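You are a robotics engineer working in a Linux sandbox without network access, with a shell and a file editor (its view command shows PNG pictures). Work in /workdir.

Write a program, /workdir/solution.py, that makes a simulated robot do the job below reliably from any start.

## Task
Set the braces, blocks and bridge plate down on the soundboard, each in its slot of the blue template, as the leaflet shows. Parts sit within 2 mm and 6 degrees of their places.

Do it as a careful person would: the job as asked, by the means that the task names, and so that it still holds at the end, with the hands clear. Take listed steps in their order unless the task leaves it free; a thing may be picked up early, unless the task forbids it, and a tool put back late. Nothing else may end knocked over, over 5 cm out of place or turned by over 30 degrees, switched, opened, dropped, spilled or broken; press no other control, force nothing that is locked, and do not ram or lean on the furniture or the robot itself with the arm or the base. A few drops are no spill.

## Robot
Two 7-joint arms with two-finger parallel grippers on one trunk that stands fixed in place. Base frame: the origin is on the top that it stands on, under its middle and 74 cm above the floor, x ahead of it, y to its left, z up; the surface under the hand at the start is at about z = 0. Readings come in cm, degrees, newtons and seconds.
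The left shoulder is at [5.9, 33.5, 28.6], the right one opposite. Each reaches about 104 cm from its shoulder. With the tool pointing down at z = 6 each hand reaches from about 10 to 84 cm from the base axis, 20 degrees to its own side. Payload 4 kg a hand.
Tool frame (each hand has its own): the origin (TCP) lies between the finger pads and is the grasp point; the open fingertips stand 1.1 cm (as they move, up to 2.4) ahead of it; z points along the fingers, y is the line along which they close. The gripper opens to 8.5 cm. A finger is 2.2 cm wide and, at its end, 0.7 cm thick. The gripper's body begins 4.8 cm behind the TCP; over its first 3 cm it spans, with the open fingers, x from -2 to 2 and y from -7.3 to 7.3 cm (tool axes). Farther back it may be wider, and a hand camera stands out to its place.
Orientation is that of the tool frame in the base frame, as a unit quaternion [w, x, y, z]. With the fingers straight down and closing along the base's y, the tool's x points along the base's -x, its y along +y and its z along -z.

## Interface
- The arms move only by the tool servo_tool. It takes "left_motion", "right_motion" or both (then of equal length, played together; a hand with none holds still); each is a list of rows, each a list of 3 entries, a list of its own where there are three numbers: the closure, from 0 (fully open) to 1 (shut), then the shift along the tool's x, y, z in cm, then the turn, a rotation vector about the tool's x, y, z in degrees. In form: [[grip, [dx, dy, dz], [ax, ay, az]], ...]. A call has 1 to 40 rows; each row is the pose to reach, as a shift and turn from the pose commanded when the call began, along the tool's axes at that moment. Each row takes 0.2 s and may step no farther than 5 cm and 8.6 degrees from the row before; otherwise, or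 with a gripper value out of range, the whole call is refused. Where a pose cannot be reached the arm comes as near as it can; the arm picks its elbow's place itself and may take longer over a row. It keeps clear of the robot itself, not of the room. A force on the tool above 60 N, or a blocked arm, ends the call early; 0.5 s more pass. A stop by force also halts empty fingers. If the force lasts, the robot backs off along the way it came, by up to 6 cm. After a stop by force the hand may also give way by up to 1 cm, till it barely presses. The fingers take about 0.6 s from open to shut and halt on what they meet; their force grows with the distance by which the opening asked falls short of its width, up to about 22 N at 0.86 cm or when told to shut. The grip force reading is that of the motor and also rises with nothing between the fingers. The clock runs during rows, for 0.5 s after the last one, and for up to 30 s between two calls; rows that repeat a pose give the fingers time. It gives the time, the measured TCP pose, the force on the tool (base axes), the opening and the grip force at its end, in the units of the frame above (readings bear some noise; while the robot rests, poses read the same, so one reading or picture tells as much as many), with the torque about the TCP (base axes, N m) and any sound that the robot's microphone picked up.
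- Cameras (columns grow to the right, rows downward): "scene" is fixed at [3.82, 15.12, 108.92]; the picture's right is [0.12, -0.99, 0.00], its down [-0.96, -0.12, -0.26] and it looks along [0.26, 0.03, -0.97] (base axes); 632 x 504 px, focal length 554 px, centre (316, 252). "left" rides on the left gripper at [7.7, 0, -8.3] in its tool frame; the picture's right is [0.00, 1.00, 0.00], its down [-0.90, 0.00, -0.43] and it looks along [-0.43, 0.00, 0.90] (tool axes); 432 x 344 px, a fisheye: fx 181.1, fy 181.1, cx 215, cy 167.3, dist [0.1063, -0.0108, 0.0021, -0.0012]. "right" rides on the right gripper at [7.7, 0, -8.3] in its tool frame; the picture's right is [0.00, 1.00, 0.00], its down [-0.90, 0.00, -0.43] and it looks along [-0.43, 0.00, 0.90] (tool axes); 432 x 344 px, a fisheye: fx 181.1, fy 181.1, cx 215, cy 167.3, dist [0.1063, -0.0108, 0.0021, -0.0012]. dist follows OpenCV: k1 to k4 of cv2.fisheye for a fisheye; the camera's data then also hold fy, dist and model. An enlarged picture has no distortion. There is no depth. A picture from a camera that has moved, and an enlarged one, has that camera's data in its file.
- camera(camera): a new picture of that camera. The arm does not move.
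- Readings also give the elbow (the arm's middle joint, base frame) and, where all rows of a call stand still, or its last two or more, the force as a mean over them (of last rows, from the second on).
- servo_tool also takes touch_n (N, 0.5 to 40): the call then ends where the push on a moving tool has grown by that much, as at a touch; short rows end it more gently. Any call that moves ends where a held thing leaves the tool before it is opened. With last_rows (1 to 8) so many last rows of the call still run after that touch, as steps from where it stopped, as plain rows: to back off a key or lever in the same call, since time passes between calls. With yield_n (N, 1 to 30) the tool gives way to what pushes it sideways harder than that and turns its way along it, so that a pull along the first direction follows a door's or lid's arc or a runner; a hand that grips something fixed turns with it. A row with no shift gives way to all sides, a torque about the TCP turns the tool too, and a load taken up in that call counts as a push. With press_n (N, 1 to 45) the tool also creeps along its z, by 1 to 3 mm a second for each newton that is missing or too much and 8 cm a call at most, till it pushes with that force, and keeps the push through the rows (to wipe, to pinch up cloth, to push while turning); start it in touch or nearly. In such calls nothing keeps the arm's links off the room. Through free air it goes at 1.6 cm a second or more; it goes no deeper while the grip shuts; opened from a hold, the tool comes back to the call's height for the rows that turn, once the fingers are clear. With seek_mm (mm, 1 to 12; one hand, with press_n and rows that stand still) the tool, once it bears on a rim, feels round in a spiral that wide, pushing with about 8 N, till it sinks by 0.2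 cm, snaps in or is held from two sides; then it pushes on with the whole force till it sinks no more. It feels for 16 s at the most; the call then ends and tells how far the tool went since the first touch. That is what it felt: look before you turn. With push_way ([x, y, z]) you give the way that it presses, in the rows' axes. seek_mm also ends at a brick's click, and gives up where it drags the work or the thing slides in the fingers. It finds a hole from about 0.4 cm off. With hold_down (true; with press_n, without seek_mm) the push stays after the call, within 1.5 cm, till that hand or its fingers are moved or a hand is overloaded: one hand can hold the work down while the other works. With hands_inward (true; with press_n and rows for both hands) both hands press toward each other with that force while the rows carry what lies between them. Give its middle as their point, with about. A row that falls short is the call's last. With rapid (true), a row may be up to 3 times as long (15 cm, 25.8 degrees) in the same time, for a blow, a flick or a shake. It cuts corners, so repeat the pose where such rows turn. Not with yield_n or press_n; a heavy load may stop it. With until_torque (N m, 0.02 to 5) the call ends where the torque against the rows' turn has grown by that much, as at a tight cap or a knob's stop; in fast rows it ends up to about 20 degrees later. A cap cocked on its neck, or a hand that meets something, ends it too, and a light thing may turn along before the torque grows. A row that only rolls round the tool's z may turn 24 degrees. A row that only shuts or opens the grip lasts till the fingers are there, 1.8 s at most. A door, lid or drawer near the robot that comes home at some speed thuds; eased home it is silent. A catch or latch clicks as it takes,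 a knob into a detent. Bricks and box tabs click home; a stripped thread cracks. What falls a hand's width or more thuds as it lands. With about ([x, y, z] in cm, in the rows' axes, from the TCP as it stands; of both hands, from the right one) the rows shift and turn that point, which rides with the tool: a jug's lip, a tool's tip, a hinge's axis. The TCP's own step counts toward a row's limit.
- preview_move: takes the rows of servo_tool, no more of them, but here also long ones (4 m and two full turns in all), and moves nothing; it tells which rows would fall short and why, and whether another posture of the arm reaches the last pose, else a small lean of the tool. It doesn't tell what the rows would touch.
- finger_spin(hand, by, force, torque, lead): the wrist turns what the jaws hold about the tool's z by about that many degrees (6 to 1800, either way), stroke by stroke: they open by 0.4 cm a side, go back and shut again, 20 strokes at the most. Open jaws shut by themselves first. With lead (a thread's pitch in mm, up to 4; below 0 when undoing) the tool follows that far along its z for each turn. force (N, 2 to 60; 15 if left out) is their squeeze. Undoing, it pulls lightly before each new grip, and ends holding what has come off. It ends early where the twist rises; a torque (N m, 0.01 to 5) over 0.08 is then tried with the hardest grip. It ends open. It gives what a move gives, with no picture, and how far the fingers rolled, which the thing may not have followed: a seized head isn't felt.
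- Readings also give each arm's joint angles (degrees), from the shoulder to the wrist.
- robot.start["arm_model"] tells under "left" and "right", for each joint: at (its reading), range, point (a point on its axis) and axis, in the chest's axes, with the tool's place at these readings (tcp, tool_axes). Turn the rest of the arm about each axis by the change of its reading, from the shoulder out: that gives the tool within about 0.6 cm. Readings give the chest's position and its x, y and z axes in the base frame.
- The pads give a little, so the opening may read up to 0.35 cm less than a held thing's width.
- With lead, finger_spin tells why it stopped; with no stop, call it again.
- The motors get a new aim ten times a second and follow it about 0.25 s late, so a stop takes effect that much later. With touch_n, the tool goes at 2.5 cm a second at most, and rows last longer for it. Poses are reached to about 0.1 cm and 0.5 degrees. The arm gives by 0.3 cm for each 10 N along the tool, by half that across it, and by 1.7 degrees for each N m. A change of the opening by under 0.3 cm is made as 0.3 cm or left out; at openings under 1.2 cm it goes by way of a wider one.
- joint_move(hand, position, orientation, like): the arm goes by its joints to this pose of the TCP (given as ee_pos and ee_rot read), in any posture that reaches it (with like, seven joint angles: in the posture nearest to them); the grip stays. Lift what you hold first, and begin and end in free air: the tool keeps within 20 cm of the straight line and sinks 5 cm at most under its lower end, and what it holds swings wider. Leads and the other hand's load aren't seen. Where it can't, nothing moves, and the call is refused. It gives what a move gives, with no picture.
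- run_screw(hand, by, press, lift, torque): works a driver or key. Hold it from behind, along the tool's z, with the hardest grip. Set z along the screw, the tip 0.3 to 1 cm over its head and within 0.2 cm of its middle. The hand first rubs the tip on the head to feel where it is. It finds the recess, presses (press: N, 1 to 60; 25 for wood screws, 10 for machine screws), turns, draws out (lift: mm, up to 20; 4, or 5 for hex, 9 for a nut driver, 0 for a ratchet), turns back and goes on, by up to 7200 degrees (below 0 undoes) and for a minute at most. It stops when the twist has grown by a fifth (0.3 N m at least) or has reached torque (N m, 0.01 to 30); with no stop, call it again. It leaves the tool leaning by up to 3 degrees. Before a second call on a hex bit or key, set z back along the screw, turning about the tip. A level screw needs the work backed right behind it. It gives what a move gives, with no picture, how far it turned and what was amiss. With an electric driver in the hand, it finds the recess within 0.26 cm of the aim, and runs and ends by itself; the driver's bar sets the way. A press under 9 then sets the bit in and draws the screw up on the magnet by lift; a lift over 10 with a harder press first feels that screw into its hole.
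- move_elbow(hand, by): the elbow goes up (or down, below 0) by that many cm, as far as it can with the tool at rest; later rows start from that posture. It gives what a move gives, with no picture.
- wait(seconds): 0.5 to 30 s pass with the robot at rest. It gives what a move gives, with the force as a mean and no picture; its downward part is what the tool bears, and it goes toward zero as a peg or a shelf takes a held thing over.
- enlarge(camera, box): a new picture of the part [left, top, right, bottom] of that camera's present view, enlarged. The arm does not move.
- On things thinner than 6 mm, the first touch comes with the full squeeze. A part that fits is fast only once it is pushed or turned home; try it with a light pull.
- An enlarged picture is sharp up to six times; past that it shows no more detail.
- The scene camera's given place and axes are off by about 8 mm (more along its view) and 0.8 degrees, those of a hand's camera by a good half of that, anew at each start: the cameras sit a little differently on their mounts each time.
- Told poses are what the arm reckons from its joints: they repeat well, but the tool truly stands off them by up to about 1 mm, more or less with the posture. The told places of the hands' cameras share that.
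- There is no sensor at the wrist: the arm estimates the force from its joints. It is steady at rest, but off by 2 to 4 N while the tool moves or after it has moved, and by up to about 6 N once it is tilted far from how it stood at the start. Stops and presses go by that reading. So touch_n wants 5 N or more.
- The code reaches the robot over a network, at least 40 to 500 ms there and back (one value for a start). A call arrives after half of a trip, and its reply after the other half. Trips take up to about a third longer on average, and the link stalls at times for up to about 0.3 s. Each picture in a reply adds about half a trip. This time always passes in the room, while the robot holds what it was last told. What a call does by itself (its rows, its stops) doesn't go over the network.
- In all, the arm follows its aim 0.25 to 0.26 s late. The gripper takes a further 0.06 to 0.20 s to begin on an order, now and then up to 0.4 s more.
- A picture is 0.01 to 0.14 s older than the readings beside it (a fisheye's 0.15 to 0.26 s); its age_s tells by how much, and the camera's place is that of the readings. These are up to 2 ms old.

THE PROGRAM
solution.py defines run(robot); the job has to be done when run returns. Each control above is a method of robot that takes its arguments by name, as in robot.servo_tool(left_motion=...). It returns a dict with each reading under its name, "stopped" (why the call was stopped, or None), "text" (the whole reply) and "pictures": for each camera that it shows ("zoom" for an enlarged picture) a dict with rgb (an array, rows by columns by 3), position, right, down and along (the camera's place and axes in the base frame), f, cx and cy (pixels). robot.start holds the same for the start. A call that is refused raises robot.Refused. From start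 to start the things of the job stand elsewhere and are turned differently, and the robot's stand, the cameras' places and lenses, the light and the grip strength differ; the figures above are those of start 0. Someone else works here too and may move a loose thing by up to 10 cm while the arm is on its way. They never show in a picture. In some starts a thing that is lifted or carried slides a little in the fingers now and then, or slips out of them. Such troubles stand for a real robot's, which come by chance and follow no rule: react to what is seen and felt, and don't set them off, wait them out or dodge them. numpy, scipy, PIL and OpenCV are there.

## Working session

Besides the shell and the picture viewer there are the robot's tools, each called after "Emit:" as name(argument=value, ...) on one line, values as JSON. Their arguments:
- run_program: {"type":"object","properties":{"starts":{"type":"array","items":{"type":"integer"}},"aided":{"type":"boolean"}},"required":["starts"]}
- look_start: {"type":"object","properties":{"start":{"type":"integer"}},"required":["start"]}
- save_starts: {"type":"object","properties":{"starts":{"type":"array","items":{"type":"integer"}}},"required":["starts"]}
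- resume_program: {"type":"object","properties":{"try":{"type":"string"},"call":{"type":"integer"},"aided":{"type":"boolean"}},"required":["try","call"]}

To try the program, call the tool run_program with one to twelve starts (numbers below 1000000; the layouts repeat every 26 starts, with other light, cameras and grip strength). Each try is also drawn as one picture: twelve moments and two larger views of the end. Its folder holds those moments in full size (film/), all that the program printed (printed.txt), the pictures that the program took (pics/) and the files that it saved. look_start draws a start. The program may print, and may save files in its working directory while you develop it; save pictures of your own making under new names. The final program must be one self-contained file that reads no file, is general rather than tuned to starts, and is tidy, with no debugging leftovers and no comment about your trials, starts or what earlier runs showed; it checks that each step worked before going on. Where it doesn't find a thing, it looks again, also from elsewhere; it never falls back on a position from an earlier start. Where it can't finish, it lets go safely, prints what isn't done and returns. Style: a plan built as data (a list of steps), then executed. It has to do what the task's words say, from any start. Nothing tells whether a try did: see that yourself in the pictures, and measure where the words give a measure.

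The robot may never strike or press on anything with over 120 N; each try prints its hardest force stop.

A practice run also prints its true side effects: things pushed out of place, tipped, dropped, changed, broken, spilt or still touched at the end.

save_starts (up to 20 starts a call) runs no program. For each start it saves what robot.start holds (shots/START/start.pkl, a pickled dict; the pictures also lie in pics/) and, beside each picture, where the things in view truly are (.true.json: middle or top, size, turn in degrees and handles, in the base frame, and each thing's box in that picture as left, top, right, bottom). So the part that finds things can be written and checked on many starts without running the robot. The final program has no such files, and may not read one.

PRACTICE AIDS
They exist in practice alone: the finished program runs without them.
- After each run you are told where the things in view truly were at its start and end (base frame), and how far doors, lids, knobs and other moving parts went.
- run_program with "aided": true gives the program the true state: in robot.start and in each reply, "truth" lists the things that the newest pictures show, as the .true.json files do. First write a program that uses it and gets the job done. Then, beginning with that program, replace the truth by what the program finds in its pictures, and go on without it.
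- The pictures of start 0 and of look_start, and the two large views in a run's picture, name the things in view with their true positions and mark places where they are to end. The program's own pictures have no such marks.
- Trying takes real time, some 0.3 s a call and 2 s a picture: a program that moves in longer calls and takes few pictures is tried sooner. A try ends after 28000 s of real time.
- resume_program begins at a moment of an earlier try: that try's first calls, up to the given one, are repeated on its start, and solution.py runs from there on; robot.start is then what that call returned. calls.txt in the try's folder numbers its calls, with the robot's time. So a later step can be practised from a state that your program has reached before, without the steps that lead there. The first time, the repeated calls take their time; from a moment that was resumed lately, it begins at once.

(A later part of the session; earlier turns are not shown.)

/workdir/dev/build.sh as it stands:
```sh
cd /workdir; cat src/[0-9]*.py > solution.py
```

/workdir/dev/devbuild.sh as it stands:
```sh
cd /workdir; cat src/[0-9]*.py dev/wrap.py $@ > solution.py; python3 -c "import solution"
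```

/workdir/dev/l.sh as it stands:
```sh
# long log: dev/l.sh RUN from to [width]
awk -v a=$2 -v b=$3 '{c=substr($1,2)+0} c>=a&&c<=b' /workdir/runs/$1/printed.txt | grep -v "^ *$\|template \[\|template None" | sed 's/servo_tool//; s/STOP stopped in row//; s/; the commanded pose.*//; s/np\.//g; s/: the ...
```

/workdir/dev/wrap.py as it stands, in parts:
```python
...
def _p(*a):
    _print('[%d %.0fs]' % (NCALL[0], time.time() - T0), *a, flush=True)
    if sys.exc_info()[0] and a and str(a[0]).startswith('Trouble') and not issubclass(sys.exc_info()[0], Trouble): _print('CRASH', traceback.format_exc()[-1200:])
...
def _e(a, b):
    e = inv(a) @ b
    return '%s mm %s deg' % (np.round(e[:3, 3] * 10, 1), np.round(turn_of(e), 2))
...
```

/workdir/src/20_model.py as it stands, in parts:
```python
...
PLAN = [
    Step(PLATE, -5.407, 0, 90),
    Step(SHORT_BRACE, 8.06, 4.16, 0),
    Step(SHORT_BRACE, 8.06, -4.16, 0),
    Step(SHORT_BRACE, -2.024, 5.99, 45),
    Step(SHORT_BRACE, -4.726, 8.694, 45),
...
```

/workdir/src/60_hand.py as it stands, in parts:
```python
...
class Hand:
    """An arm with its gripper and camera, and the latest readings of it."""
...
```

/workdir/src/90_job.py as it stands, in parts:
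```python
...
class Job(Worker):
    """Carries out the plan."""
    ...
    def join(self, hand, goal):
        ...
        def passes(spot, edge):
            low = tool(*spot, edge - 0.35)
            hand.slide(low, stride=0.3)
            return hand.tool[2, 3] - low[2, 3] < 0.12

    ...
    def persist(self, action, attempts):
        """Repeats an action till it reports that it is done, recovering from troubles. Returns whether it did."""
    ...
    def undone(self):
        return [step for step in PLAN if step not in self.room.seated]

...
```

Emit:
resume_program(try="047_start124", call=367, aided=true)

```text
start 124: the program ran to its end; ended at 791 s after 81 calls; force stops 0; side effects: none; picture: runs/049_start124/film.png
truly, at the start (base frame, cm): wide cross brace middle [32.8, 26.8, 0.8], turned 1.0 degrees; slim cross brace middle [36.7, 22.4, 0.8], turned 4.0 degrees; transverse bar middle [45.5, 18.4, 0.9], turned -4.0 degrees; long tone bar middle [45.1, 15.5, 0.7], turned 0.0 degrees; short tone bar middle [22.8, 40.5, 0.7], turned 173.0 degrees; short brace middle [26.1, 32.0, 0.7], turned 8.0 degrees; short brace middle [42.6, 10.0, 0.7], turned -165.0 degrees; short brace middle [20.2, 17.4, 0.7], turned -46.0 degrees; short brace middle [49.6, 10.4, 0.7], turned 157.0 degrees; short brace middle [29.1, 14.2, 0.7], turned -161.0 degrees; short brace middle [34.8, 14.7, 0.7], turned 161.0 degrees; neck block middle [13.4, 5.7, 2.5], turned -139.0 degrees; tail block middle [50.7, 31.9, 2.5], turned 59.0 degrees; bridge plate middle [36.2, 34.9, 1.1], turned -91.0 degrees; plate rest middle [36.2, 34.9, 0.4], turned -91.0 degrees; leaflet middle [64.9, 3.5, 13.3], turned -90.0 degrees
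truly, at the end (base frame, cm): wide cross brace middle [34.1, -9.6, 2.2], turned -45.0 degrees; slim cross brace middle [37.3, -9.6, 2.2], turned -135.0 degrees; transverse bar middle [45.5, 18.4, 0.9], turned -4.0 degrees; long tone bar middle [45.1, 15.5, 0.7], turned 0.0 degrees; short tone bar middle [22.8, 40.5, 0.7], turned 173.0 degrees; short brace middle [27.0, -6.5, 2.1], turned -135.0 degrees; short brace middle [39.9, -19.2, 2.1], turned 90.0 degrees; short brace middle [29.8, -9.2, 2.1], turned -135.0 degrees; short brace middle [41.7, -9.2, 2.1], turned 135.0 degrees; short brace middle [31.5, -19.3, 2.1], turned 90.0 degrees; short brace middle [44.4, -6.5, 2.1], turned 135.0 degrees; neck block middle [13.4, 5.7, 2.5], turned -139.0 degrees; tail block middle [50.7, 31.9, 2.5], turned 59.0 degrees; bridge plate middle [35.7, -5.8, 1.7], turned -90.0 degrees; cream coil middle [29.5, -38.2, 0.7], turned -90.0 degrees; leaflet middle [64.9, 3.5, 13.3], turned -90.0 degrees
```

```bash
cd /workdir; sh dev/l.sh 049_start124 385 470 230 | sed -E "s/\[[0-9]+ [0-9]+s\] //; s/ +/ /g; s/'//g; s/\[[-0-9. ]*\] deg//" | head -36
```

```text
 took w=0.68
 held [-0. -0.4 0. ] mm 
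 gauge -0.2
 [-2.6 -0. 20.1] mm  [-1.8 0. -3.1] [(wi, [34.1, -9.6, 2.2], 0, [1.5, 3.0]), (sl, [37.5, -9.4, 4.2], 0, [3.4, 5.0])]
 [-3.3 0.4 18.4] mm  [-2. 0.1 -2.4] [(wi, [34.1, -9.6, 2.2], 0, [1.5, 3.0]), (sl, [37.6, -9.4, 4.0], 0, [3.3, 4.8])]
 [-3.4 0.2 19.5] mm  [-1.9 0.2 -2.2] [(wi, [34.1, -9.6, 2.2], 0, [1.5, 3.0]), (sl, [37.6, -9.4, 4.2], 0, [3.4, 4.9])]
 [-2.4 -0.5 18.2] mm  [-1.2 0.3 -1.5] [(wi, [34.1, -9.6, 2.2], 0, [1.5, 3.0]), (sl, [37.5, -9.4, 4.0], 0, [3.3, 4.8])]
 [-2.4 -0.4 18.2] mm  [-1.2 0.4 -1.6] [(wi, [34.1, -9.6, 2.2], 0, [1.5, 3.0]), (sl, [37.5, -9.4, 4.0], 0, [3.3, 4.8])]
 [-3.1 -0.6 11.4] mm  [-1. 0.5 -0.6] [(wi, [34.1, -9.6, 2.2], 0, [1.5, 3.0]), (sl, [37.5, -9.4, 3.4], 0, [2.6, 4.1])]
 peck -0.6
 [ 0.2 -0.5 19.2] mm  [-0.5 1.7 -2. ] [(wi, [34.0, -9.6, 2.2], 0, [1.5, 3.0]), (sl, [37.3, -9.6, 4.1], 0, [3.4, 4.9])]
 [-0. -0.1 11.8] mm  [-0.5 1.1 -1.2] [(wi, [34.0, -9.6, 2.2], 0, [1.5, 3.0]), (sl, [37.3, -9.6, 3.4], 0, [2.6, 4.2])]
 peck -0.2
 [0.1 0.4 6.3] mm  [-1. 1.3 2.7] [(wi, [34.1, -9.6, 2.2], 0, [1.4, 3.0]), (sl, [37.3, -9.7, 2.9], 1, [1.8, 3.9])]
 peck 1.8
 [ 0. -0.4 18.8] mm  [ 0. 0.6 -2.3] [(wi, [34.0, -9.6, 2.2], 0, [1.5, 3.0]), (sl, [37.3, -9.6, 4.1], 1, [3.1, 5.2])]
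 [-0. 0. 11.3] mm  [-0.5 0.3 -0.3] [(wi, [34.0, -9.6, 2.2], 0, [1.5, 3.0]), (sl, [37.3, -9.6, 3.4], 1, [2.4, 4.5])]
 peck -0.7
 [0.1 0.1 6.2] mm  [-1.3 1.4 4. ] [(wi, [34.0, -9.6, 2.2], 0, [1.5, 3.0]), (sl, [37.3, -9.6, 2.9], 1, [1.8, 3.9])]
 peck 1.7
 [ 0.1 -0.2 18.2] mm  [-0.8 2. -1.5] [(wi, [34.0, -9.6, 2.2], 0, [1.5, 3.0]), (sl, [37.3, -9.6, 4.1], 1, [3.1, 5.1])]
 [-0.2 -0.1 11.8] mm  [-1. 2.1 -0.7] [(wi, [34.0, -9.6, 2.2], 0, [1.5, 3.0]), (sl, [37.3, -9.6, 3.5], 1, [2.4, 4.5])]
 peck -0.2
 [ 0.1 -0.1 4.3] mm  [-1. 1.8 -0.3] [(wi, [34.0, -9.6, 2.2], 0, [1.5, 3.0]), (sl, [37.3, -9.6, 2.7], 1, [1.8, 3.6])]
 peck -0.2
st1 [0.9 0.2 5.1] mm  [-0.5 1.8 -1.4] [(wi, [34.0, -9.6, 2.2], 1, [1.5, 3.0]), (sl, [37.2, -9.7, 2.8], 1, [1.8, 3.7])]
st2 [ 1. -0. 5.2] mm  [ 0. 1.2 -1.3] [(wi, [34.0, -9.6, 2.2], 0, [1.5, 3.0]), (sl, [37.2, -9.7, 2.8], 2, [1.7, 3.8])]
st3 [ 1.3 -0.1 4.8] mm  [-0.1 3.6 -1.5] [(wi, [34.0, -9.6, 2.2], 2, [1.5, 3.0]), (sl, [37.2, -9.7, 2.7], 2, [1.6, 3.9])]
st4 [ 1.4 -0.3 4.4] mm  [ 1.9 1.1 -2.2] [(wi, [34.1, -9.6, 2.2], 2, [1.5, 3.0]), (sl, [37.2, -9.6, 2.7], 2, [1.6, 3.8])]
st5 [ 1.4 -0.7 4. ] mm  [-0.8 1.7 -2.3] [(wi, [34.0, -9.6, 2.2], 0, [1.5, 3.0]), (sl, [37.2, -9.6, 2.7], 2, [1.5, 3.8])]
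st6 [-0.3 -0.5 4.2] mm  [-2.4 -0.6 -2.3] [(wi, [34.1, -9.6, 2.2], 0, [1.5, 3.0]), (sl, [37.3, -9.5, 2.7], 2, [1.5, 3.9])]
st7 [-0.4 0.2 2.9] mm  [-3.1 0.9 -1.6] [(wi, [34.1, -9.6, 2.2], 0, [1.5, 3.0]), (sl, [37.4, -9.6, 2.5], 2, [1.5, 3.6])]
st8 [-0.7 -0.3 2. ] mm  [-0.8 -2. -2.5] [(wi, [34.1, -9.6, 2.2], 0, [1.5, 3.0]), (sl, [37.3, -9.5, 2.4], 2, [1.5, 3.4])]
st9 [-0.9 0. 0.7] mm  [-2.7 0. -1.1] [(wi, [34.1, -9.6, 2.2], 0, [1.5, 3.0]), (sl, [37.4, -9.6, 2.3], 1, [1.5, 3.2])]
st10 [-0.3 -0.5 0. ] mm  [-0.5 1.7 -1.4] [(wi, [34.1, -9.6, 2.2], 0, [1.5, 3.0]), (sl, [37.3, -9.6, 2.3], 0, [1.5, 3.1])]
 [ 0.2 -0. -1.2] mm  [-1.4 2.9 3.3] [(wi, [34.1, -9.6, 2.2], 0, [1.5, 3.0]), (sl, [37.3, -9.6, 2.2], 0, [1.5, 3.0])]
```

```bash
cd /workdir; sed -i 's/low\[2, 3\] < 0.12/low[2, 3] < 0.1/' src/90_job.py; sh dev/l.sh 047_start123 244 440 130 | grep -v "touch_n': 5\|again\|STEP\|near\|examined\|overview\|seated?\|held\|gauge\|insert" | head -40
```

```text
[244 173s] Trouble: the short brace slipped out of the fingers.
[262 184s]    discovered short brace [37.63 -1.01  1.85] 51.7 0.86
[264 186s] take short brace [37.63 -1.01  1.85] 51.7 left cost 0.0 lean [0. 0.] x -0.0 open 2.0
[280 192s]    took w=0.60
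[280 192s] set down short brace [29. 12.  0.] 30.0
[289 211s] take short brace [40.14  8.78  0.  ] -166.0 left cost 5.8 lean [ -0. -22.] x -0.0 open 4.4
[291 213s] Trouble: there is no room for the fingers at the short brace.
[295 224s] take short brace [40.12  8.57  0.  ] -167.1 left cost 7.8 lean [ 0. 42.] x -0.0 open 4.8
[307 228s]    grip missed: 0.00 for 3.40
[308 228s] Trouble: the fingers missed the short brace.
[313 231s]    discovered short brace [40.82  8.12  0.  ] -0.1 0.81
[313 231s] facing short brace [40.82  8.12  0.  ] -0.1 UNCLEAR
[317 234s] facing short brace [28.98 11.9   0.  ] 29.9 
[320 237s] take short brace [28.98 11.9   0.  ] 29.9 left cost 0.0 lean [-0.  0.] x 0.0 open 2.0
[336 244s]    took w=0.60
[355 253s] facing short brace [40.82  8.12  0.  ] -0.1 UNCLEAR
[357 260s] take short brace [40.82  8.12  0.  ] -0.1 left cost 5.8 lean [ 0. 22.] x -0.0 open 4.8
[370 266s]    took w=3.41
[370 266s] set down short brace [35. 12.  0.] 0.0
[377 270s]    discovered short brace [36.1   8.93  0.  ] -166.4 0.69
[377 270s] Trouble: the short brace is not where it was.
[380 272s] Trouble: the short brace is not where it was.
[382 277s] take long tone bar [44.25 15.3   0.  ] 177.8 left cost 0.0 lean [0. 0.] x -0.0 open 2.0
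[395 284s]    took w=0.60
[395 284s] set down long tone bar [56. 30.  0.] 0.0
[401 291s]    after all False
[401 296s] rub left [35.95  8.63  3.56] [0.  1.8 0. ]
[407 301s] Trouble: the short brace had to be dragged clear.
[423 311s]    discovered short brace FALLEN1 [36.06 10.73  0.  ] -159.4 0.97
[425 313s] take short brace FALLEN1 [36.06 10.73  0.  ] -159.4 left cost 0.0 lean [0. 0.] x -0.0 open 2.7
[434 317s]    felt -0.10
```

```bash
cd /workdir; awk 'length>120' src/*; sh dev/build.sh; python3 -c "import solution"; python3 -m pyflakes solution.py 2>/dev/null | head; cp solution.py /tmp/final_v2.py; wc solution.py
```

```text
  2498  14574 122238 solution.py
```

Emit:
run_program(starts=[126,127,128,129,130,131,132,133,134,135,136,137])

```text
start 126: the program ran to its end; ended at 1169 s after 638 calls; force stops 0; side effects: none; picture: runs/050_start126/film.png
truly, at the start (base frame, cm): wide cross brace middle [31.6, 26.0, 0.8], turned 0.0 degrees; slim cross brace middle [33.8, 9.4, 0.8], turned -179.0 degrees; transverse bar middle [33.7, 22.2, 0.9], turned -2.0 degrees; long tone bar middle [46.5, 17.8, 0.7], turned 9.0 degrees; short tone bar middle [23.4, 18.2, 0.7], turned -13.0 degrees; short brace middle [30.6, 30.2, 0.7], turned 166.0 degrees; short brace middle [17.4, 4.5, 0.7], turned -178.0 degrees; short brace middle [40.9, 36.1, 0.7], turned 112.0 degrees; short brace middle [31.1, 34.3, 0.7], turned -33.0 degrees; short brace middle [16.3, 22.7, 0.7], turned 57.0 degrees; short brace middle [41.6, 12.5, 0.7], turned -10.0 degrees; neck block middle [47.0, 37.6, 2.5], turned 167.0 degrees; tail block middle [17.0, 39.9, 2.5], turned -1.0 degrees; bridge plate middle [47.9, 30.7, 1.1], turned -97.0 degrees; leaflet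 middle [64.7, 2.7, 13.3], turned -90.0 degrees; plate rest middle [47.9, 30.7, 0.4], turned -97.0 degrees
truly, at the end (base frame, cm): wide cross brace middle [34.1, -9.6, 2.2], turned -45.0 degrees; slim cross brace middle [37.3, -9.7, 2.2], turned -135.0 degrees; transverse bar middle [35.7, -22.1, 2.3], turned 0.0 degrees; long tone bar middle [36.2, -1.5, 2.2], turned 11.0 degrees; short tone bar middle [34.4, 1.3, 2.2], turned 12.0 degrees; short brace middle [44.4, -6.5, 2.1], turned 135.0 degrees; short brace middle [31.6, -19.3, 2.1], turned -90.0 degrees; short brace middle [27.0, -6.5, 2.1], turned 45.0 degrees; short brace middle [29.7, -9.2, 2.1], turned -135.0 degrees; short brace middle [41.7, -9.2, 2.1], turned -45.0 degrees; short brace middle [39.9, -19.2, 2.1], turned -90.0 degrees; neck block middle [35.7, -25.3, 4.0], turned 90.0 degrees; tail block middle [35.7, 4.6, 4.0], turned 90.0 degrees; bridge plate middle [35.8, -5.8, 1.7], turned -90.0 degrees
All parts sit in their slots.

start 127: the program ran to its end; ended at 1027 s after 688 calls; force stops 0; side effects: none; picture: runs/050_start127/film.png
truly, at the start (base frame, cm): wide cross brace middle [39.3, 36.1, 0.8], turned -2.0 degrees; slim cross brace middle [39.7, 33.1, 0.8], turned 0.0 degrees; transverse bar middle [40.9, 28.2, 0.9], turned -15.0 degrees; long tone bar middle [31.5, 50.8, 0.7], turned 7.0 degrees; short tone bar middle [14.4, 21.5, 0.7], turned 100.0 degrees; short brace middle [29.3, 40.2, 0.7], turned -13.0 degrees; short brace middle [9.4, 16.3, 0.7], turned 74.0 degrees; short brace middle [32.2, 46.2, 0.7], turned 34.0 degrees; short brace middle [30.2, 23.6, 0.7], turned 81.0 degrees; short brace middle [57.3, 42.7, 0.7], turned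 28.0 degrees; short brace middle [20.7, 33.5, 0.7], turned -31.0 degrees; neck block middle [12.3, 48.8, 2.5], turned -27.0 degrees; tail block middle [3.5, 21.1, 2.5], turned 71.0 degrees; bridge plate middle [39.5, 41.5, 1.1], turned -98.0 degrees; plate rest middle [39.5, 41.5, 0.4], turned -98.0 degrees; leaflet middle [64.3, 15.5, 13.3], turned -92.0 degrees
truly, at the end (base frame, cm): wide cross brace middle [34.1, 0.4, 2.2], turned -45.0 degrees; slim cross brace middle [37.3, 0.4, 2.2], turned -135.0 degrees; transverse bar middle [35.7, -12.1, 2.3], turned 0.0 degrees; long tone bar middle [36.2, 8.5, 2.2], turned -169.0 degrees; short tone bar middle [34.4, 11.3, 2.2], turned -168.0 degrees; short brace middle [44.4, 3.6, 2.1], turned -45.0 degrees; short brace middle [31.6, -9.2, 2.1], turned 90.0 degrees; short brace middle [29.7, 0.8, 2.1], turned -135.0 degrees; short brace middle [39.9, -9.2, 2.1], turned 90.0 degrees; short brace middle [27.0, 3.5, 2.1], turned 45.0 degrees; short brace middle [41.7, 0.8, 2.1], turned -45.0 degrees; neck block middle [35.7, -15.3, 4.0], turned -90.0 degrees; tail block middle [35.7, 14.6, 4.0], turned 91.0 degrees; bridge plate middle [35.7, 4.2, 1.7], turned -90.0 degrees
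Trouble: the slim cross brace slipped out of the fingers.
All parts sit in their slots.

start 128: the program ran to its end; ended at 1567 s after 886 calls; force stops 0; side effects: none; picture: runs/050_start128/film.png
truly, at the start (base frame, cm): wide cross brace middle [39.9, 26.9, 0.8], turned 7.0 degrees; slim cross brace middle [39.7, 23.1, 0.8], turned 0.0 degrees; transverse bar middle [1.8, 16.5, 0.9], turned -123.0 degrees; long tone bar middle [36.9, 15.6, 0.7], turned -178.0 degrees; short tone bar middle [22.9, 16.6, 0.7], turned 17.0 degrees; short brace middle [24.2, 26.5, 0.7], turned -29.0 degrees; short brace middle [38.7, 11.5, 0.7], turned -18.0 degrees; short brace middle [13.0, 3.8, 0.7], turned -139.0 degrees; short brace middle [50.5, 37.9, 0.7], turned -179.0 degrees; short brace middle [54.3, 33.2, 0.7], turned -149.0 degrees; short brace middle [36.9, 41.5, 0.7], turned 149.0 degrees; neck block middle [27.3, 38.9, 2.5], turned 134.0 degrees; tail block middle [16.6, 36.1, 2.5], turned -59.0 degrees; bridge plate middle [39.5, 33.8, 1.1], turned -93.0 degrees; leaflet middle [63.2, 1.8, 13.3], turned -89.0 degrees; plate rest middle [39.5, 33.8, 0.4], turned -93.0 degrees
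truly, at the end (base frame, cm): wide cross brace middle [34.1, -9.6, 2.2], turned -45.0 degrees; slim cross brace middle [37.3, -9.6, 2.2], turned -135.0 degrees; transverse bar middle [35.7, -22.1, 2.3], turned 180.0 degrees; long tone bar middle [36.2, -1.5, 2.2], turned -168.0 degrees; short tone bar middle [34.4, 1.3, 2.2], turned 12.0 degrees; short brace middle [41.7, -9.2, 2.1], turned 135.0 degrees; short brace middle [39.9, -19.3, 2.1], turned -90.0 degrees; short brace middle [31.6, -19.2, 2.1], turned -90.0 degrees; short brace middle [27.1, -6.5, 2.1], turned -135.0 degrees; short brace middle [44.4, -6.5, 2.1], turned 135.0 degrees; short brace middle [29.7, -9.2, 2.1], turned -135.0 degrees; neck block middle [35.8, -25.3, 4.0], turned -90.0 degrees; tail block middle [35.7, 4.6, 4.0], turned 90.0 degrees; bridge plate middle [35.7, -5.8, 1.7], turned -90.0 degrees
Trouble: the slim cross brace does not sit in its slot.
Trouble: the wide cross brace has come out of its slot.
Trouble: the right arm does not get down there.
Trouble: the neck block does not go into its slot.
All parts sit in their slots.

start 129: the program ran to its end; ended at 1183 s after 753 calls; force stops 0; side effects: none; picture: runs/050_start129/film.png
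truly, at the start (base frame, cm): wide cross brace middle [41.0, 27.4, 0.8], turned 4.0 degrees; slim cross brace middle [39.7, 23.1, 0.8], turned 0.0 degrees; transverse bar middle [38.5, 19.5, 0.9], turned -5.0 degrees; long tone bar middle [51.0, 14.3, 0.7], turned -91.0 degrees; short tone bar middle [19.1, 16.0, 0.7], turned 84.0 degrees; short brace middle [22.9, 18.9, 0.7], turned 82.0 degrees; short brace middle [21.8, 30.2, 0.7], turned 8.0 degrees; short brace middle [23.6, 35.0, 0.7], turned 70.0 degrees; short brace middle [50.7, 35.9, 0.7], turned -7.0 degrees; short brace middle [29.5, 36.7, 0.7], turned 137.0 degrees; short brace middle [45.4, 11.1, 0.7], turned 156.0 degrees; neck block middle [32.8, 14.4, 2.5], turned 4.0 degrees; tail block middle [10.9, 19.5, 2.5], turned -53.0 degrees; bridge plate middle [39.7, 32.3, 1.1], turned -90.0 degrees; leaflet middle [64.7, 2.7, 13.3], turned -90.0 degrees; plate rest middle [39.7, 32.3, 0.4], turned -90.0 degrees
truly, at the end (base frame, cm): wide cross brace middle [34.1, -9.6, 2.2], turned -45.0 degrees; slim cross brace middle [37.3, -9.6, 2.2], turned -135.0 degrees; transverse bar middle [35.7, -22.0, 2.3], turned 0.0 degrees; long tone bar middle [36.2, -1.5, 2.2], turned -169.0 degrees; short tone bar middle [34.4, 1.3, 2.2], turned 11.0 degrees; short brace middle [39.8, -19.2, 2.1], turned 90.0 degrees; short brace middle [31.6, -19.3, 2.1], turned -90.0 degrees; short brace middle [44.4, -6.4, 2.1], turned -46.0 degrees; short brace middle [41.7, -9.2, 2.1], turned -45.0 degrees; short brace middle [27.0, -6.5, 2.1], turned 45.0 degrees; short brace middle [29.8, -9.2, 2.1], turned 45.0 degrees; neck block middle [35.8, -25.3, 4.0], turned -90.0 degrees; tail block middle [35.7, 4.7, 4.0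], turned -90.0 degrees; bridge plate middle [35.7, -5.8, 1.7], turned -90.0 degrees
Trouble: the short brace slipped out of the fingers.
Trouble: the short brace slipped out of the fingers.
Trouble: the tail block slipped out of the fingers.
All parts sit in their slots.

start 130: the program ran to its end; ended at 2046 s after 987 calls; force stops 0; side effects: none; picture: runs/050_start130/film.png
truly, at the start (base frame, cm): wide cross brace middle [54.9, 50.3, 0.8], turned -176.0 degrees; slim cross brace middle [47.1, 33.1, 0.8], turned 6.0 degrees; transverse bar middle [41.2, 28.6, 0.9], turned 5.0 degrees; long tone bar middle [36.9, 24.3, 0.7], turned -6.0 degrees; short tone bar middle [7.1, 46.7, 0.7], turned -133.0 degrees; short brace middle [51.7, 9.5, 0.7], turned 95.0 degrees; short brace middle [21.8, 30.3, 0.7], turned -173.0 degrees; short brace middle [25.3, 34.7, 0.7], turned -39.0 degrees; short brace middle [28.7, 46.5, 0.7], turned 26.0 degrees; short brace middle [32.5, 20.6, 0.7], turned 29.0 degrees; short brace middle [27.9, 30.7, 0.7], turned -22.0 degrees; neck block middle [52.8, 41.1, 2.5], turned 39.0 degrees; tail block middle [22.5, 21.7, 2.5], turned -53.0 degrees; bridge plate middle [37.7, 42.0, 1.1], turned -87.0 degrees; plate rest middle [37.7, 42.0, 0.4], turned -87.0 degrees; leaflet middle [64.6, 7.4, 13.3], turned -90.0 degrees
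truly, at the end (base frame, cm): wide cross brace middle [34.1, 0.4, 2.2], turned -45.0 degrees; slim cross brace middle [37.3, 0.4, 2.2], turned -135.0 degrees; transverse bar middle [35.7, -12.1, 2.3], turned 0.0 degrees; long tone bar middle [36.2, 8.5, 2.2], turned 11.0 degrees; short tone bar middle [34.4, 11.3, 2.2], turned 12.0 degrees; short brace middle [41.7, 0.8, 2.1], turned -45.0 degrees; short brace middle [31.5, -9.2, 2.1], turned 90.0 degrees; short brace middle [29.8, 0.8, 2.1], turned -135.0 degrees; short brace middle [27.1, 3.5, 2.1], turned 45.0 degrees; short brace middle [39.9, -9.2, 2.1], turned 90.0 degrees; short brace middle [44.4, 3.5, 2.1], turned -45.0 degrees; neck block middle [35.7, -15.3, 4.0], turned -90.0 degrees; tail block middle [35.7, 14.6, 4.0], turned -90.0 degrees; bridge plate middle [35.7, 4.2, 1.7], turned -90.0 degrees
Trouble: the short brace slipped out of the fingers.
Trouble: the short brace slipped out of the fingers.
Trouble: the short brace slipped out of the fingers.
Trouble: the short brace is not where it was.
Trouble: the short brace slipped out of the fingers.
All parts sit in their slots.

start 131: the program ran to its end; ended at 952 s after 632 calls; force stops 0; side effects: none; picture: runs/050_start131/film.png
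truly, at the start (base frame, cm): wide cross brace middle [45.8, 25.9, 0.8], turned 4.0 degrees; slim cross brace middle [48.0, 38.9, 0.8], turned 170.0 degrees; transverse bar middle [43.2, 19.5, 0.9], turned 1.0 degrees; long tone bar middle [45.8, 15.9, 0.7], turned -1.0 degrees; short tone bar middle [22.5, 31.7, 0.7], turned -140.0 degrees; short brace middle [46.9, 22.2, 0.7], turned 171.0 degrees; short brace middle [6.0, 17.3, 0.7], turned 147.0 degrees; short brace middle [23.8, 12.6, 0.7], turned 11.0 degrees; short brace middle [33.0, 12.2, 0.7], turned 137.0 degrees; short brace middle [43.6, 11.3, 0.7], turned 113.0 degrees; short brace middle [25.9, 22.2, 0.7], turned -137.0 degrees; neck block middle [6.7, 24.5, 2.5], turned -76.0 degrees; tail block middle [31.5, 17.6, 2.5], turned -75.0 degrees; bridge plate middle [46.2, 30.6, 1.1], turned -92.0 degrees; leaflet middle [64.5, -1.1, 13.3], turned -90.0 degrees; plate rest middle [46.2, 30.6, 0.4], turned -92.0 degrees
truly, at the end (base frame, cm): wide cross brace middle [34.1, -9.6, 2.2], turned -45.0 degrees; slim cross brace middle [37.3, -9.6, 2.2], turned -135.0 degrees; transverse bar middle [35.8, -22.1, 2.3], turned 0.0 degrees; long tone bar middle [36.2, -1.5, 2.2], turned 11.0 degrees; short tone bar middle [34.4, 1.3, 2.2], turned -169.0 degrees; short brace middle [44.4, -6.5, 2.1], turned 135.0 degrees; short brace middle [27.0, -6.5, 2.1], turned 45.0 degrees; short brace middle [41.7, -9.2, 2.1], turned -45.0 degrees; short brace middle [31.5, -19.3, 2.1], turned 90.0 degrees; short brace middle [39.9, -19.3, 2.1], turned 90.0 degrees; short brace middle [29.7, -9.2, 2.1], turned -135.0 degrees; neck block middle [35.8, -25.3, 4.0], turned 90.0 degrees; tail block middle [35.7,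 4.6, 4.0], turned -90.0 degrees; bridge plate middle [35.6, -5.7, 1.7], turned -90.0 degrees
All parts sit in their slots.

start 132: the program ran to its end; ended at 1198 s after 585 calls; force stops 0; side effects: none; picture: runs/050_start132/film.png
truly, at the start (base frame, cm): wide cross brace middle [24.7, 62.0, 0.8], turned 0.0 degrees; slim cross brace middle [-12.8, 44.8, 0.8], turned -90.0 degrees; transverse bar middle [28.0, 54.6, 0.9], turned 9.0 degrees; long tone bar middle [27.9, 59.4, 0.7], turned -3.0 degrees; short tone bar middle [4.2, 65.8, 0.7], turned -3.0 degrees; short brace middle [10.9, 72.8, 0.7], turned 175.0 degrees; short brace middle [34.9, 67.2, 0.7], turned 161.0 degrees; short brace middle [4.3, 48.2, 0.7], turned -175.0 degrees; short brace middle [27.7, 48.6, 0.7], turned -104.0 degrees; short brace middle [0.8, 44.2, 0.7], turned -45.0 degrees; neck block middle [21.7, 48.0, 2.5], turned 43.0 degrees; tail block middle [4.6, 71.4, 2.5], turned 154.0 degrees; bridge plate middle [22.3, 66.9, 1.1], turned -81.0 degrees; plate rest middle [22.3, 66.9, 0.4], turned -81.0 degrees; base plate middle [28.9, -6.4, 2.2], turned -90.0 degrees; leaflet middle [49.1, -18.2, 13.3], turned -90.0 degrees
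truly, at the end (base frame, cm): wide cross brace middle [24.7, 62.0, 0.8], turned 0.0 degrees; slim cross brace middle [-12.8, 44.8, 0.8], turned -90.0 degrees; transverse bar middle [28.0, 54.6, 0.9], turned 9.0 degrees; long tone bar middle [27.9, 59.4, 0.7], turned -3.0 degrees; short tone bar middle [4.2, 65.8, 0.7], turned -3.0 degrees; short brace middle [26.6, 25.8, 2.1], turned -45.0 degrees; short brace middle [14.7, 25.8, 2.1], turned 45.0 degrees; short brace middle [29.4, 28.5, 2.1], turned -45.0 degrees; short brace middle [24.9, 15.8, 2.1], turned -90.0 degrees; short brace middle [16.6, 15.7, 2.1], turned 90.0 degrees; short brace middle [12.0, 28.5, 2.1], turned 44.0 degrees; neck block middle [21.7, 48.0, 2.5], turned 43.0 degrees; tail block middle [4.6, 71.4, 2.5], turned 154.0 degrees; bridge plate middle [20.7, 29.2, 1.7], turned -90.0 degrees
Trouble: the short brace slipped out of the fingers.
Trouble: the short brace slipped out of the fingers.
Trouble: the short brace slipped out of the fingers.
Trouble: there is no room for the fingers at the short brace.
Trouble: the robot's own foot stands in the slot of the wide cross brace.
Not done: wide cross brace, slim cross brace, long tone bar, short tone bar, transverse bar, tail block, neck block

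start 133: the program ran to its end; ended at 1021 s after 655 calls; force stops 0; side effects: none; picture: runs/050_start133/film.png
truly, at the start (base frame, cm): wide cross brace middle [35.2, 26.4, 0.8], turned 4.0 degrees; slim cross brace middle [39.7, 23.1, 0.8], turned 0.0 degrees; transverse bar middle [39.5, 17.9, 0.9], turned 0.0 degrees; long tone bar middle [37.3, 12.2, 0.7], turned 17.0 degrees; short tone bar middle [16.6, 39.5, 0.7], turned -30.0 degrees; short brace middle [23.9, 31.8, 0.7], turned -123.0 degrees; short brace middle [56.8, 32.2, 0.7], turned 150.0 degrees; short brace middle [18.2, 11.6, 0.7], turned 155.0 degrees; short brace middle [50.7, 7.7, 0.7], turned 148.0 degrees; short brace middle [33.0, 40.5, 0.7], turned -37.0 degrees; short brace middle [56.2, 36.7, 0.7], turned -104.0 degrees; neck block middle [11.3, 1.7, 2.5], turned 86.0 degrees; tail block middle [5.3, 20.6, 2.5], turned 105.0 degrees; bridge plate middle [40.3, 32.7, 1.1], turned -94.0 degrees; leaflet middle [64.1, 2.3, 13.3], turned -90.0 degrees; plate rest middle [40.3, 32.7, 0.4], turned -94.0 degrees
truly, at the end (base frame, cm): wide cross brace middle [34.1, -9.6, 2.2], turned -45.0 degrees; slim cross brace middle [37.3, -9.6, 2.2], turned -135.0 degrees; transverse bar middle [35.7, -22.1, 2.3], turned 0.0 degrees; long tone bar middle [36.2, -1.5, 2.2], turned 11.0 degrees; short tone bar middle [34.4, 1.3, 2.2], turned -168.0 degrees; short brace middle [31.6, -19.2, 2.1], turned -90.0 degrees; short brace middle [41.7, -9.2, 2.1], turned 135.0 degrees; short brace middle [39.9, -19.3, 2.1], turned 90.0 degrees; short brace middle [27.0, -6.4, 2.1], turned 45.0 degrees; short brace middle [29.8, -9.2, 2.1], turned -135.0 degrees; short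 brace middle [44.4, -6.5, 2.1], turned -45.0 degrees; neck block middle [35.7, -25.3, 4.0], turned 90.0 degrees; tail block middle [35.7, 4.6, 4.0], turned 89.0 degrees; bridge plate middle [35.7, -5.8, 1.7], turned -90.0 degrees
Trouble: there is no room for the fingers at the short brace.
Trouble: there is no room for the fingers at the short brace.
All parts sit in their slots.

start 134: the program ran to its end; ended at 850 s after 603 calls; force stops 0; side effects: none; picture: runs/050_start134/film.png
truly, at the start (base frame, cm): wide cross brace middle [37.6, 67.4, 0.8], turned 5.0 degrees; slim cross brace middle [41.7, 63.1, 0.8], turned 0.0 degrees; transverse bar middle [54.6, 77.0, 0.9], turned -176.0 degrees; long tone bar middle [36.6, 60.6, 0.7], turned 0.0 degrees; short tone bar middle [11.8, 47.6, 0.7], turned 167.0 degrees; short brace middle [18.9, 79.5, 0.7], turned 43.0 degrees; short brace middle [19.1, 71.2, 0.7], turned 156.0 degrees; short brace middle [53.3, 68.4, 0.7], turned -126.0 degrees; short brace middle [28.8, 55.4, 0.7], turned -45.0 degrees; short brace middle [21.2, 66.4, 0.7], turned -115.0 degrees; short brace middle [35.0, 80.1, 0.7], turned 123.0 degrees; neck block middle [12.7, 67.2, 2.5], turned 171.0 degrees; tail block middle [36.0, 51.7, 2.5], turned -70.0 degrees; bridge plate middle [38.3, 72.4, 1.1], turned -89.0 degrees; bar magnet middle [37.4, -1.4, 1.8], turned -90.0 degrees; base plate middle [43.9, -1.4, 2.2], turned -90.0 degrees
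truly, at the end (base frame, cm): wide cross brace middle [34.1, 30.4, 2.2], turned -45.0 degrees; slim cross brace middle [37.3, 30.4, 2.2], turned -135.0 degrees; transverse bar middle [35.7, 18.0, 2.3], turned 0.0 degrees; long tone bar middle [36.2, 38.6, 2.2], turned 11.0 degrees; short tone bar middle [34.3, 41.3, 2.2], turned -168.0 degrees; short brace middle [27.0, 33.5, 2.1], turned -135.0 degrees; short brace middle [44.4, 33.5, 2.1], turned 135.0 degrees; short brace middle [41.7, 30.8, 2.1], turned 136.0 degrees; short brace middle [39.9, 20.8, 2.1], turned -89.0 degrees; short brace middle [31.5, 20.8, 2.1], turned 91.0 degrees; short brace middle [29.7, 30.9, 2.1], turned -135.0 degrees; neck block middle [35.7, 14.7, 4.0], turned 91.0 degrees; tail block middle [35.7, 44.6, 4.0], turned -90.0 degrees; bridge plate middle [35.7, 34.2, 1.7], turned -90.0 degrees
Trouble: the short tone bar does not look as it did.
All parts sit in their slots.

start 135: the program ran to its end; ended at 973 s after 609 calls; force stops 0; side effects: none; picture: runs/050_start135/film.png
truly, at the start (base frame, cm): wide cross brace middle [42.4, 27.7, 0.8], turned 4.0 degrees; slim cross brace middle [27.7, 22.3, 0.8], turned 0.0 degrees; transverse bar middle [40.2, 19.4, 0.9], turned 0.0 degrees; long tone bar middle [45.6, 13.5, 0.7], turned -9.0 degrees; short tone bar middle [12.4, 15.7, 0.7], turned -18.0 degrees; short brace middle [49.4, 9.1, 0.7], turned -19.0 degrees; short brace middle [21.3, 18.9, 0.7], turned 5.0 degrees; short brace middle [19.6, 32.3, 0.7], turned -96.0 degrees; short brace middle [26.2, 35.6, 0.7], turned -103.0 degrees; short brace middle [17.2, -2.2, 0.7], turned -158.0 degrees; short brace middle [23.4, 28.1, 0.7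], turned 141.0 degrees; neck block middle [58.6, 31.6, 2.5], turned 137.0 degrees; tail block middle [34.5, 12.5, 2.5], turned -179.0 degrees; bridge plate middle [45.1, 35.6, 1.1], turned -106.0 degrees; leaflet middle [64.2, 3.0, 13.3], turned -90.0 degrees; plate rest middle [45.1, 35.6, 0.4], turned -106.0 degrees
truly, at the end (base frame, cm): wide cross brace middle [34.1, -9.6, 2.2], turned -45.0 degrees; slim cross brace middle [37.4, -9.6, 2.2], turned -135.0 degrees; transverse bar middle [35.7, -22.1, 2.3], turned 0.0 degrees; long tone bar middle [36.2, -1.5, 2.2], turned 11.0 degrees; short tone bar middle [34.4, 1.3, 2.2], turned 12.0 degrees; short brace middle [27.0, -6.5, 2.1], turned 45.0 degrees; short brace middle [31.6, -19.2, 2.1], turned 90.0 degrees; short brace middle [29.7, -9.2, 2.1], turned -135.0 degrees; short brace middle [44.4, -6.5, 2.1], turned -45.0 degrees; short brace middle [39.9, -19.3, 2.1], turned -90.0 degrees; short brace middle [41.7, -9.2, 2.1], turned 135.0 degrees; neck block middle [35.7, -25.3, 4.0], turned 90.0 degrees; tail block middle [35.7, 4.6, 4.0], turned 90.0 degrees; bridge plate middle [35.7, -5.8, 1.7], turned -90.0 degrees
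All parts sit in their slots.

start 136: the program ran to its end; ended at 874 s after 579 calls; force stops 0; side effects: none; picture: runs/050_start136/film.png
truly, at the start (base frame, cm): wide cross brace middle [38.6, 18.8, 0.8], turned 0.0 degrees; slim cross brace middle [37.1, 23.6, 0.8], turned 0.0 degrees; transverse bar middle [42.5, 11.3, 0.9], turned -10.0 degrees; long tone bar middle [43.5, 15.6, 0.7], turned 6.0 degrees; short tone bar middle [49.9, 36.0, 0.7], turned 138.0 degrees; short brace middle [16.1, 26.0, 0.7], turned -178.0 degrees; short brace middle [26.3, 28.2, 0.7], turned -130.0 degrees; short brace middle [5.1, 16.3, 0.7], turned 82.0 degrees; short brace middle [14.9, 3.1, 0.7], turned -11.0 degrees; short brace middle [10.9, 26.3, 0.7], turned -176.0 degrees; short brace middle [34.6, 37.3, 0.7], turned 166.0 degrees; neck block middle [12.3, 15.1, 2.5], turned -109.0 degrees; tail block middle [21.7, 33.2, 2.5], turned -77.0 degrees; bridge plate middle [39.7, 30.2, 1.1], turned -127.0 degrees; leaflet middle [64.2, 0.2, 13.3], turned -92.0 degrees
truly, at the end (base frame, cm): wide cross brace middle [34.1, -9.6, 2.2], turned -45.0 degrees; slim cross brace middle [37.3, -9.6, 2.2], turned -135.0 degrees; transverse bar middle [35.7, -22.1, 2.3], turned 0.0 degrees; long tone bar middle [36.2, -1.5, 2.2], turned 11.0 degrees; short tone bar middle [34.4, 1.3, 2.2], turned 12.0 degrees; short brace middle [44.4, -6.5, 2.1], turned 135.0 degrees; short brace middle [41.7, -9.2, 2.1], turned 135.0 degrees; short brace middle [31.5, -19.3, 2.1], turned 90.0 degrees; short brace middle [39.9, -19.2, 2.1], turned 91.0 degrees; short brace middle [29.8, -9.2, 2.1], turned 45.0 degrees; short brace middle [27.0, -6.5,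 2.1], turned 45.0 degrees; neck block middle [35.7, -25.3, 4.0], turned -90.0 degrees; tail block middle [35.7, 4.6, 4.0], turned 90.0 degrees; bridge plate middle [35.7, -5.8, 1.7], turned -90.0 degrees
All parts sit in their slots.

start 137: the program ran to its end; ended at 1153 s after 763 calls; force stops 0; side effects: none; picture: runs/050_start137/film.png
truly, at the start (base frame, cm): wide cross brace middle [40.6, 26.2, 0.8], turned 3.0 degrees; slim cross brace middle [41.5, 22.2, 0.8], turned -2.0 degrees; transverse bar middle [42.9, 19.1, 0.9], turned 1.0 degrees; long tone bar middle [46.9, 38.4, 0.7], turned -13.0 degrees; short tone bar middle [31.9, 40.0, 0.7], turned 13.0 degrees; short brace middle [51.1, 16.0, 0.7], turned -13.0 degrees; short brace middle [10.5, 4.1, 0.7], turned 48.0 degrees; short brace middle [38.8, 12.3, 0.7], turned -120.0 degrees; short brace middle [29.9, 17.4, 0.7], turned 143.0 degrees; short brace middle [22.4, 36.9, 0.7], turned -48.0 degrees; short brace middle [19.9, 31.9, 0.7], turned -174.0 degrees; neck block middle [21.3, 23.9, 2.5], turned 63.0 degrees; tail block middle [31.0, 31.9, 2.5], turned 54.0 degrees; bridge plate middle [43.2, 32.6, 1.1], turned -84.0 degrees; leaflet middle [64.7, 1.4, 13.3], turned -89.0 degrees; plate rest middle [43.2, 32.6, 0.4], turned -84.0 degrees
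truly, at the end (base frame, cm): wide cross brace middle [34.1, -9.6, 2.2], turned -45.0 degrees; slim cross brace middle [37.3, -9.6, 2.2], turned -135.0 degrees; transverse bar middle [35.7, -22.1, 2.3], turned 0.0 degrees; long tone bar middle [36.2, -1.5, 2.2], turned 12.0 degrees; short tone bar middle [34.4, 1.3, 2.2], turned 11.0 degrees; short brace middle [41.7, -9.2, 2.1], turned 135.0 degrees; short brace middle [31.6, -19.3, 2.1], turned -90.0 degrees; short brace middle [39.9, -19.3, 2.1], turned -90.0 degrees; short brace middle [44.4, -6.5, 2.1], turned 135.0 degrees; short brace middle [27.0, -6.5, 2.1], turned -135.0 degrees; short brace middle [29.7, -9.1, 2.1], turned -135.0 degrees; neck block middle [35.7, -25.3, 4.0], turned 90.0 degrees; tail block middle [35.7, 4.6, 4.0], turned 90.0 degrees; bridge plate middle [35.7, -5.8, 1.7], turned -91.0 degrees
Trouble: the fingers missed the short tone bar.
Trouble: the tail block slipped out of the fingers.
All parts sit in their slots.
```

```bash
cd /workdir; cat > dev/joinbench.py <<'EOF'
def _tr(hand, tag=''):
    T = [t for t in hand.robot.r.camera(camera=hand.name)['truth'] if 'cross' in t['name']]
    _p('JB', tag, _e(GOAL[0] @ hand.held, hand.tool @ hand.held), np.array(hand.robot.last[hand.name + '_force']), [(t['name'][:2], t['centre'], t['tilt'], t['foot_top_z']) for t in T])
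GOAL = []
_join0 = Job.join
def _join(self, hand, goal):
    GOAL[:] = [goal]
    play0 = Hand.play
    def play(self, poses, **o):
        if len(poses) > 30: _tr(self, 'before')
        return play0(self, poses, **o)
    Hand.play = play
    try: r = _join0(self, hand, goal)
    finally: Hand.play = play0
    _tr(hand, 'after')
    return r
Job.join = _join
Job.undone = lambda self: [s for s in PLAN[7:9] if s not in self.room.seated]
def _run(robot):
    job = Job(robot)
    job.persist(job.get_bearings, 3)
    for k in range(6):
        job.attempts.clear()
        job.persist(job.work, 6)
        if job.undone(): break
        if k < 5:
            part = job.room.seated.pop(PLAN[8]); job.room.loose.append(replace(part, facing_known=True))
    job.persist(job.withdraw, 4)
Job.inspect0 = Job.inspect
Job.inspect = lambda self: self.inspect0() if self.unsure else True
EOF
sh dev/devbuild.sh dev/joinbench.py
```

```text
(no output)
```

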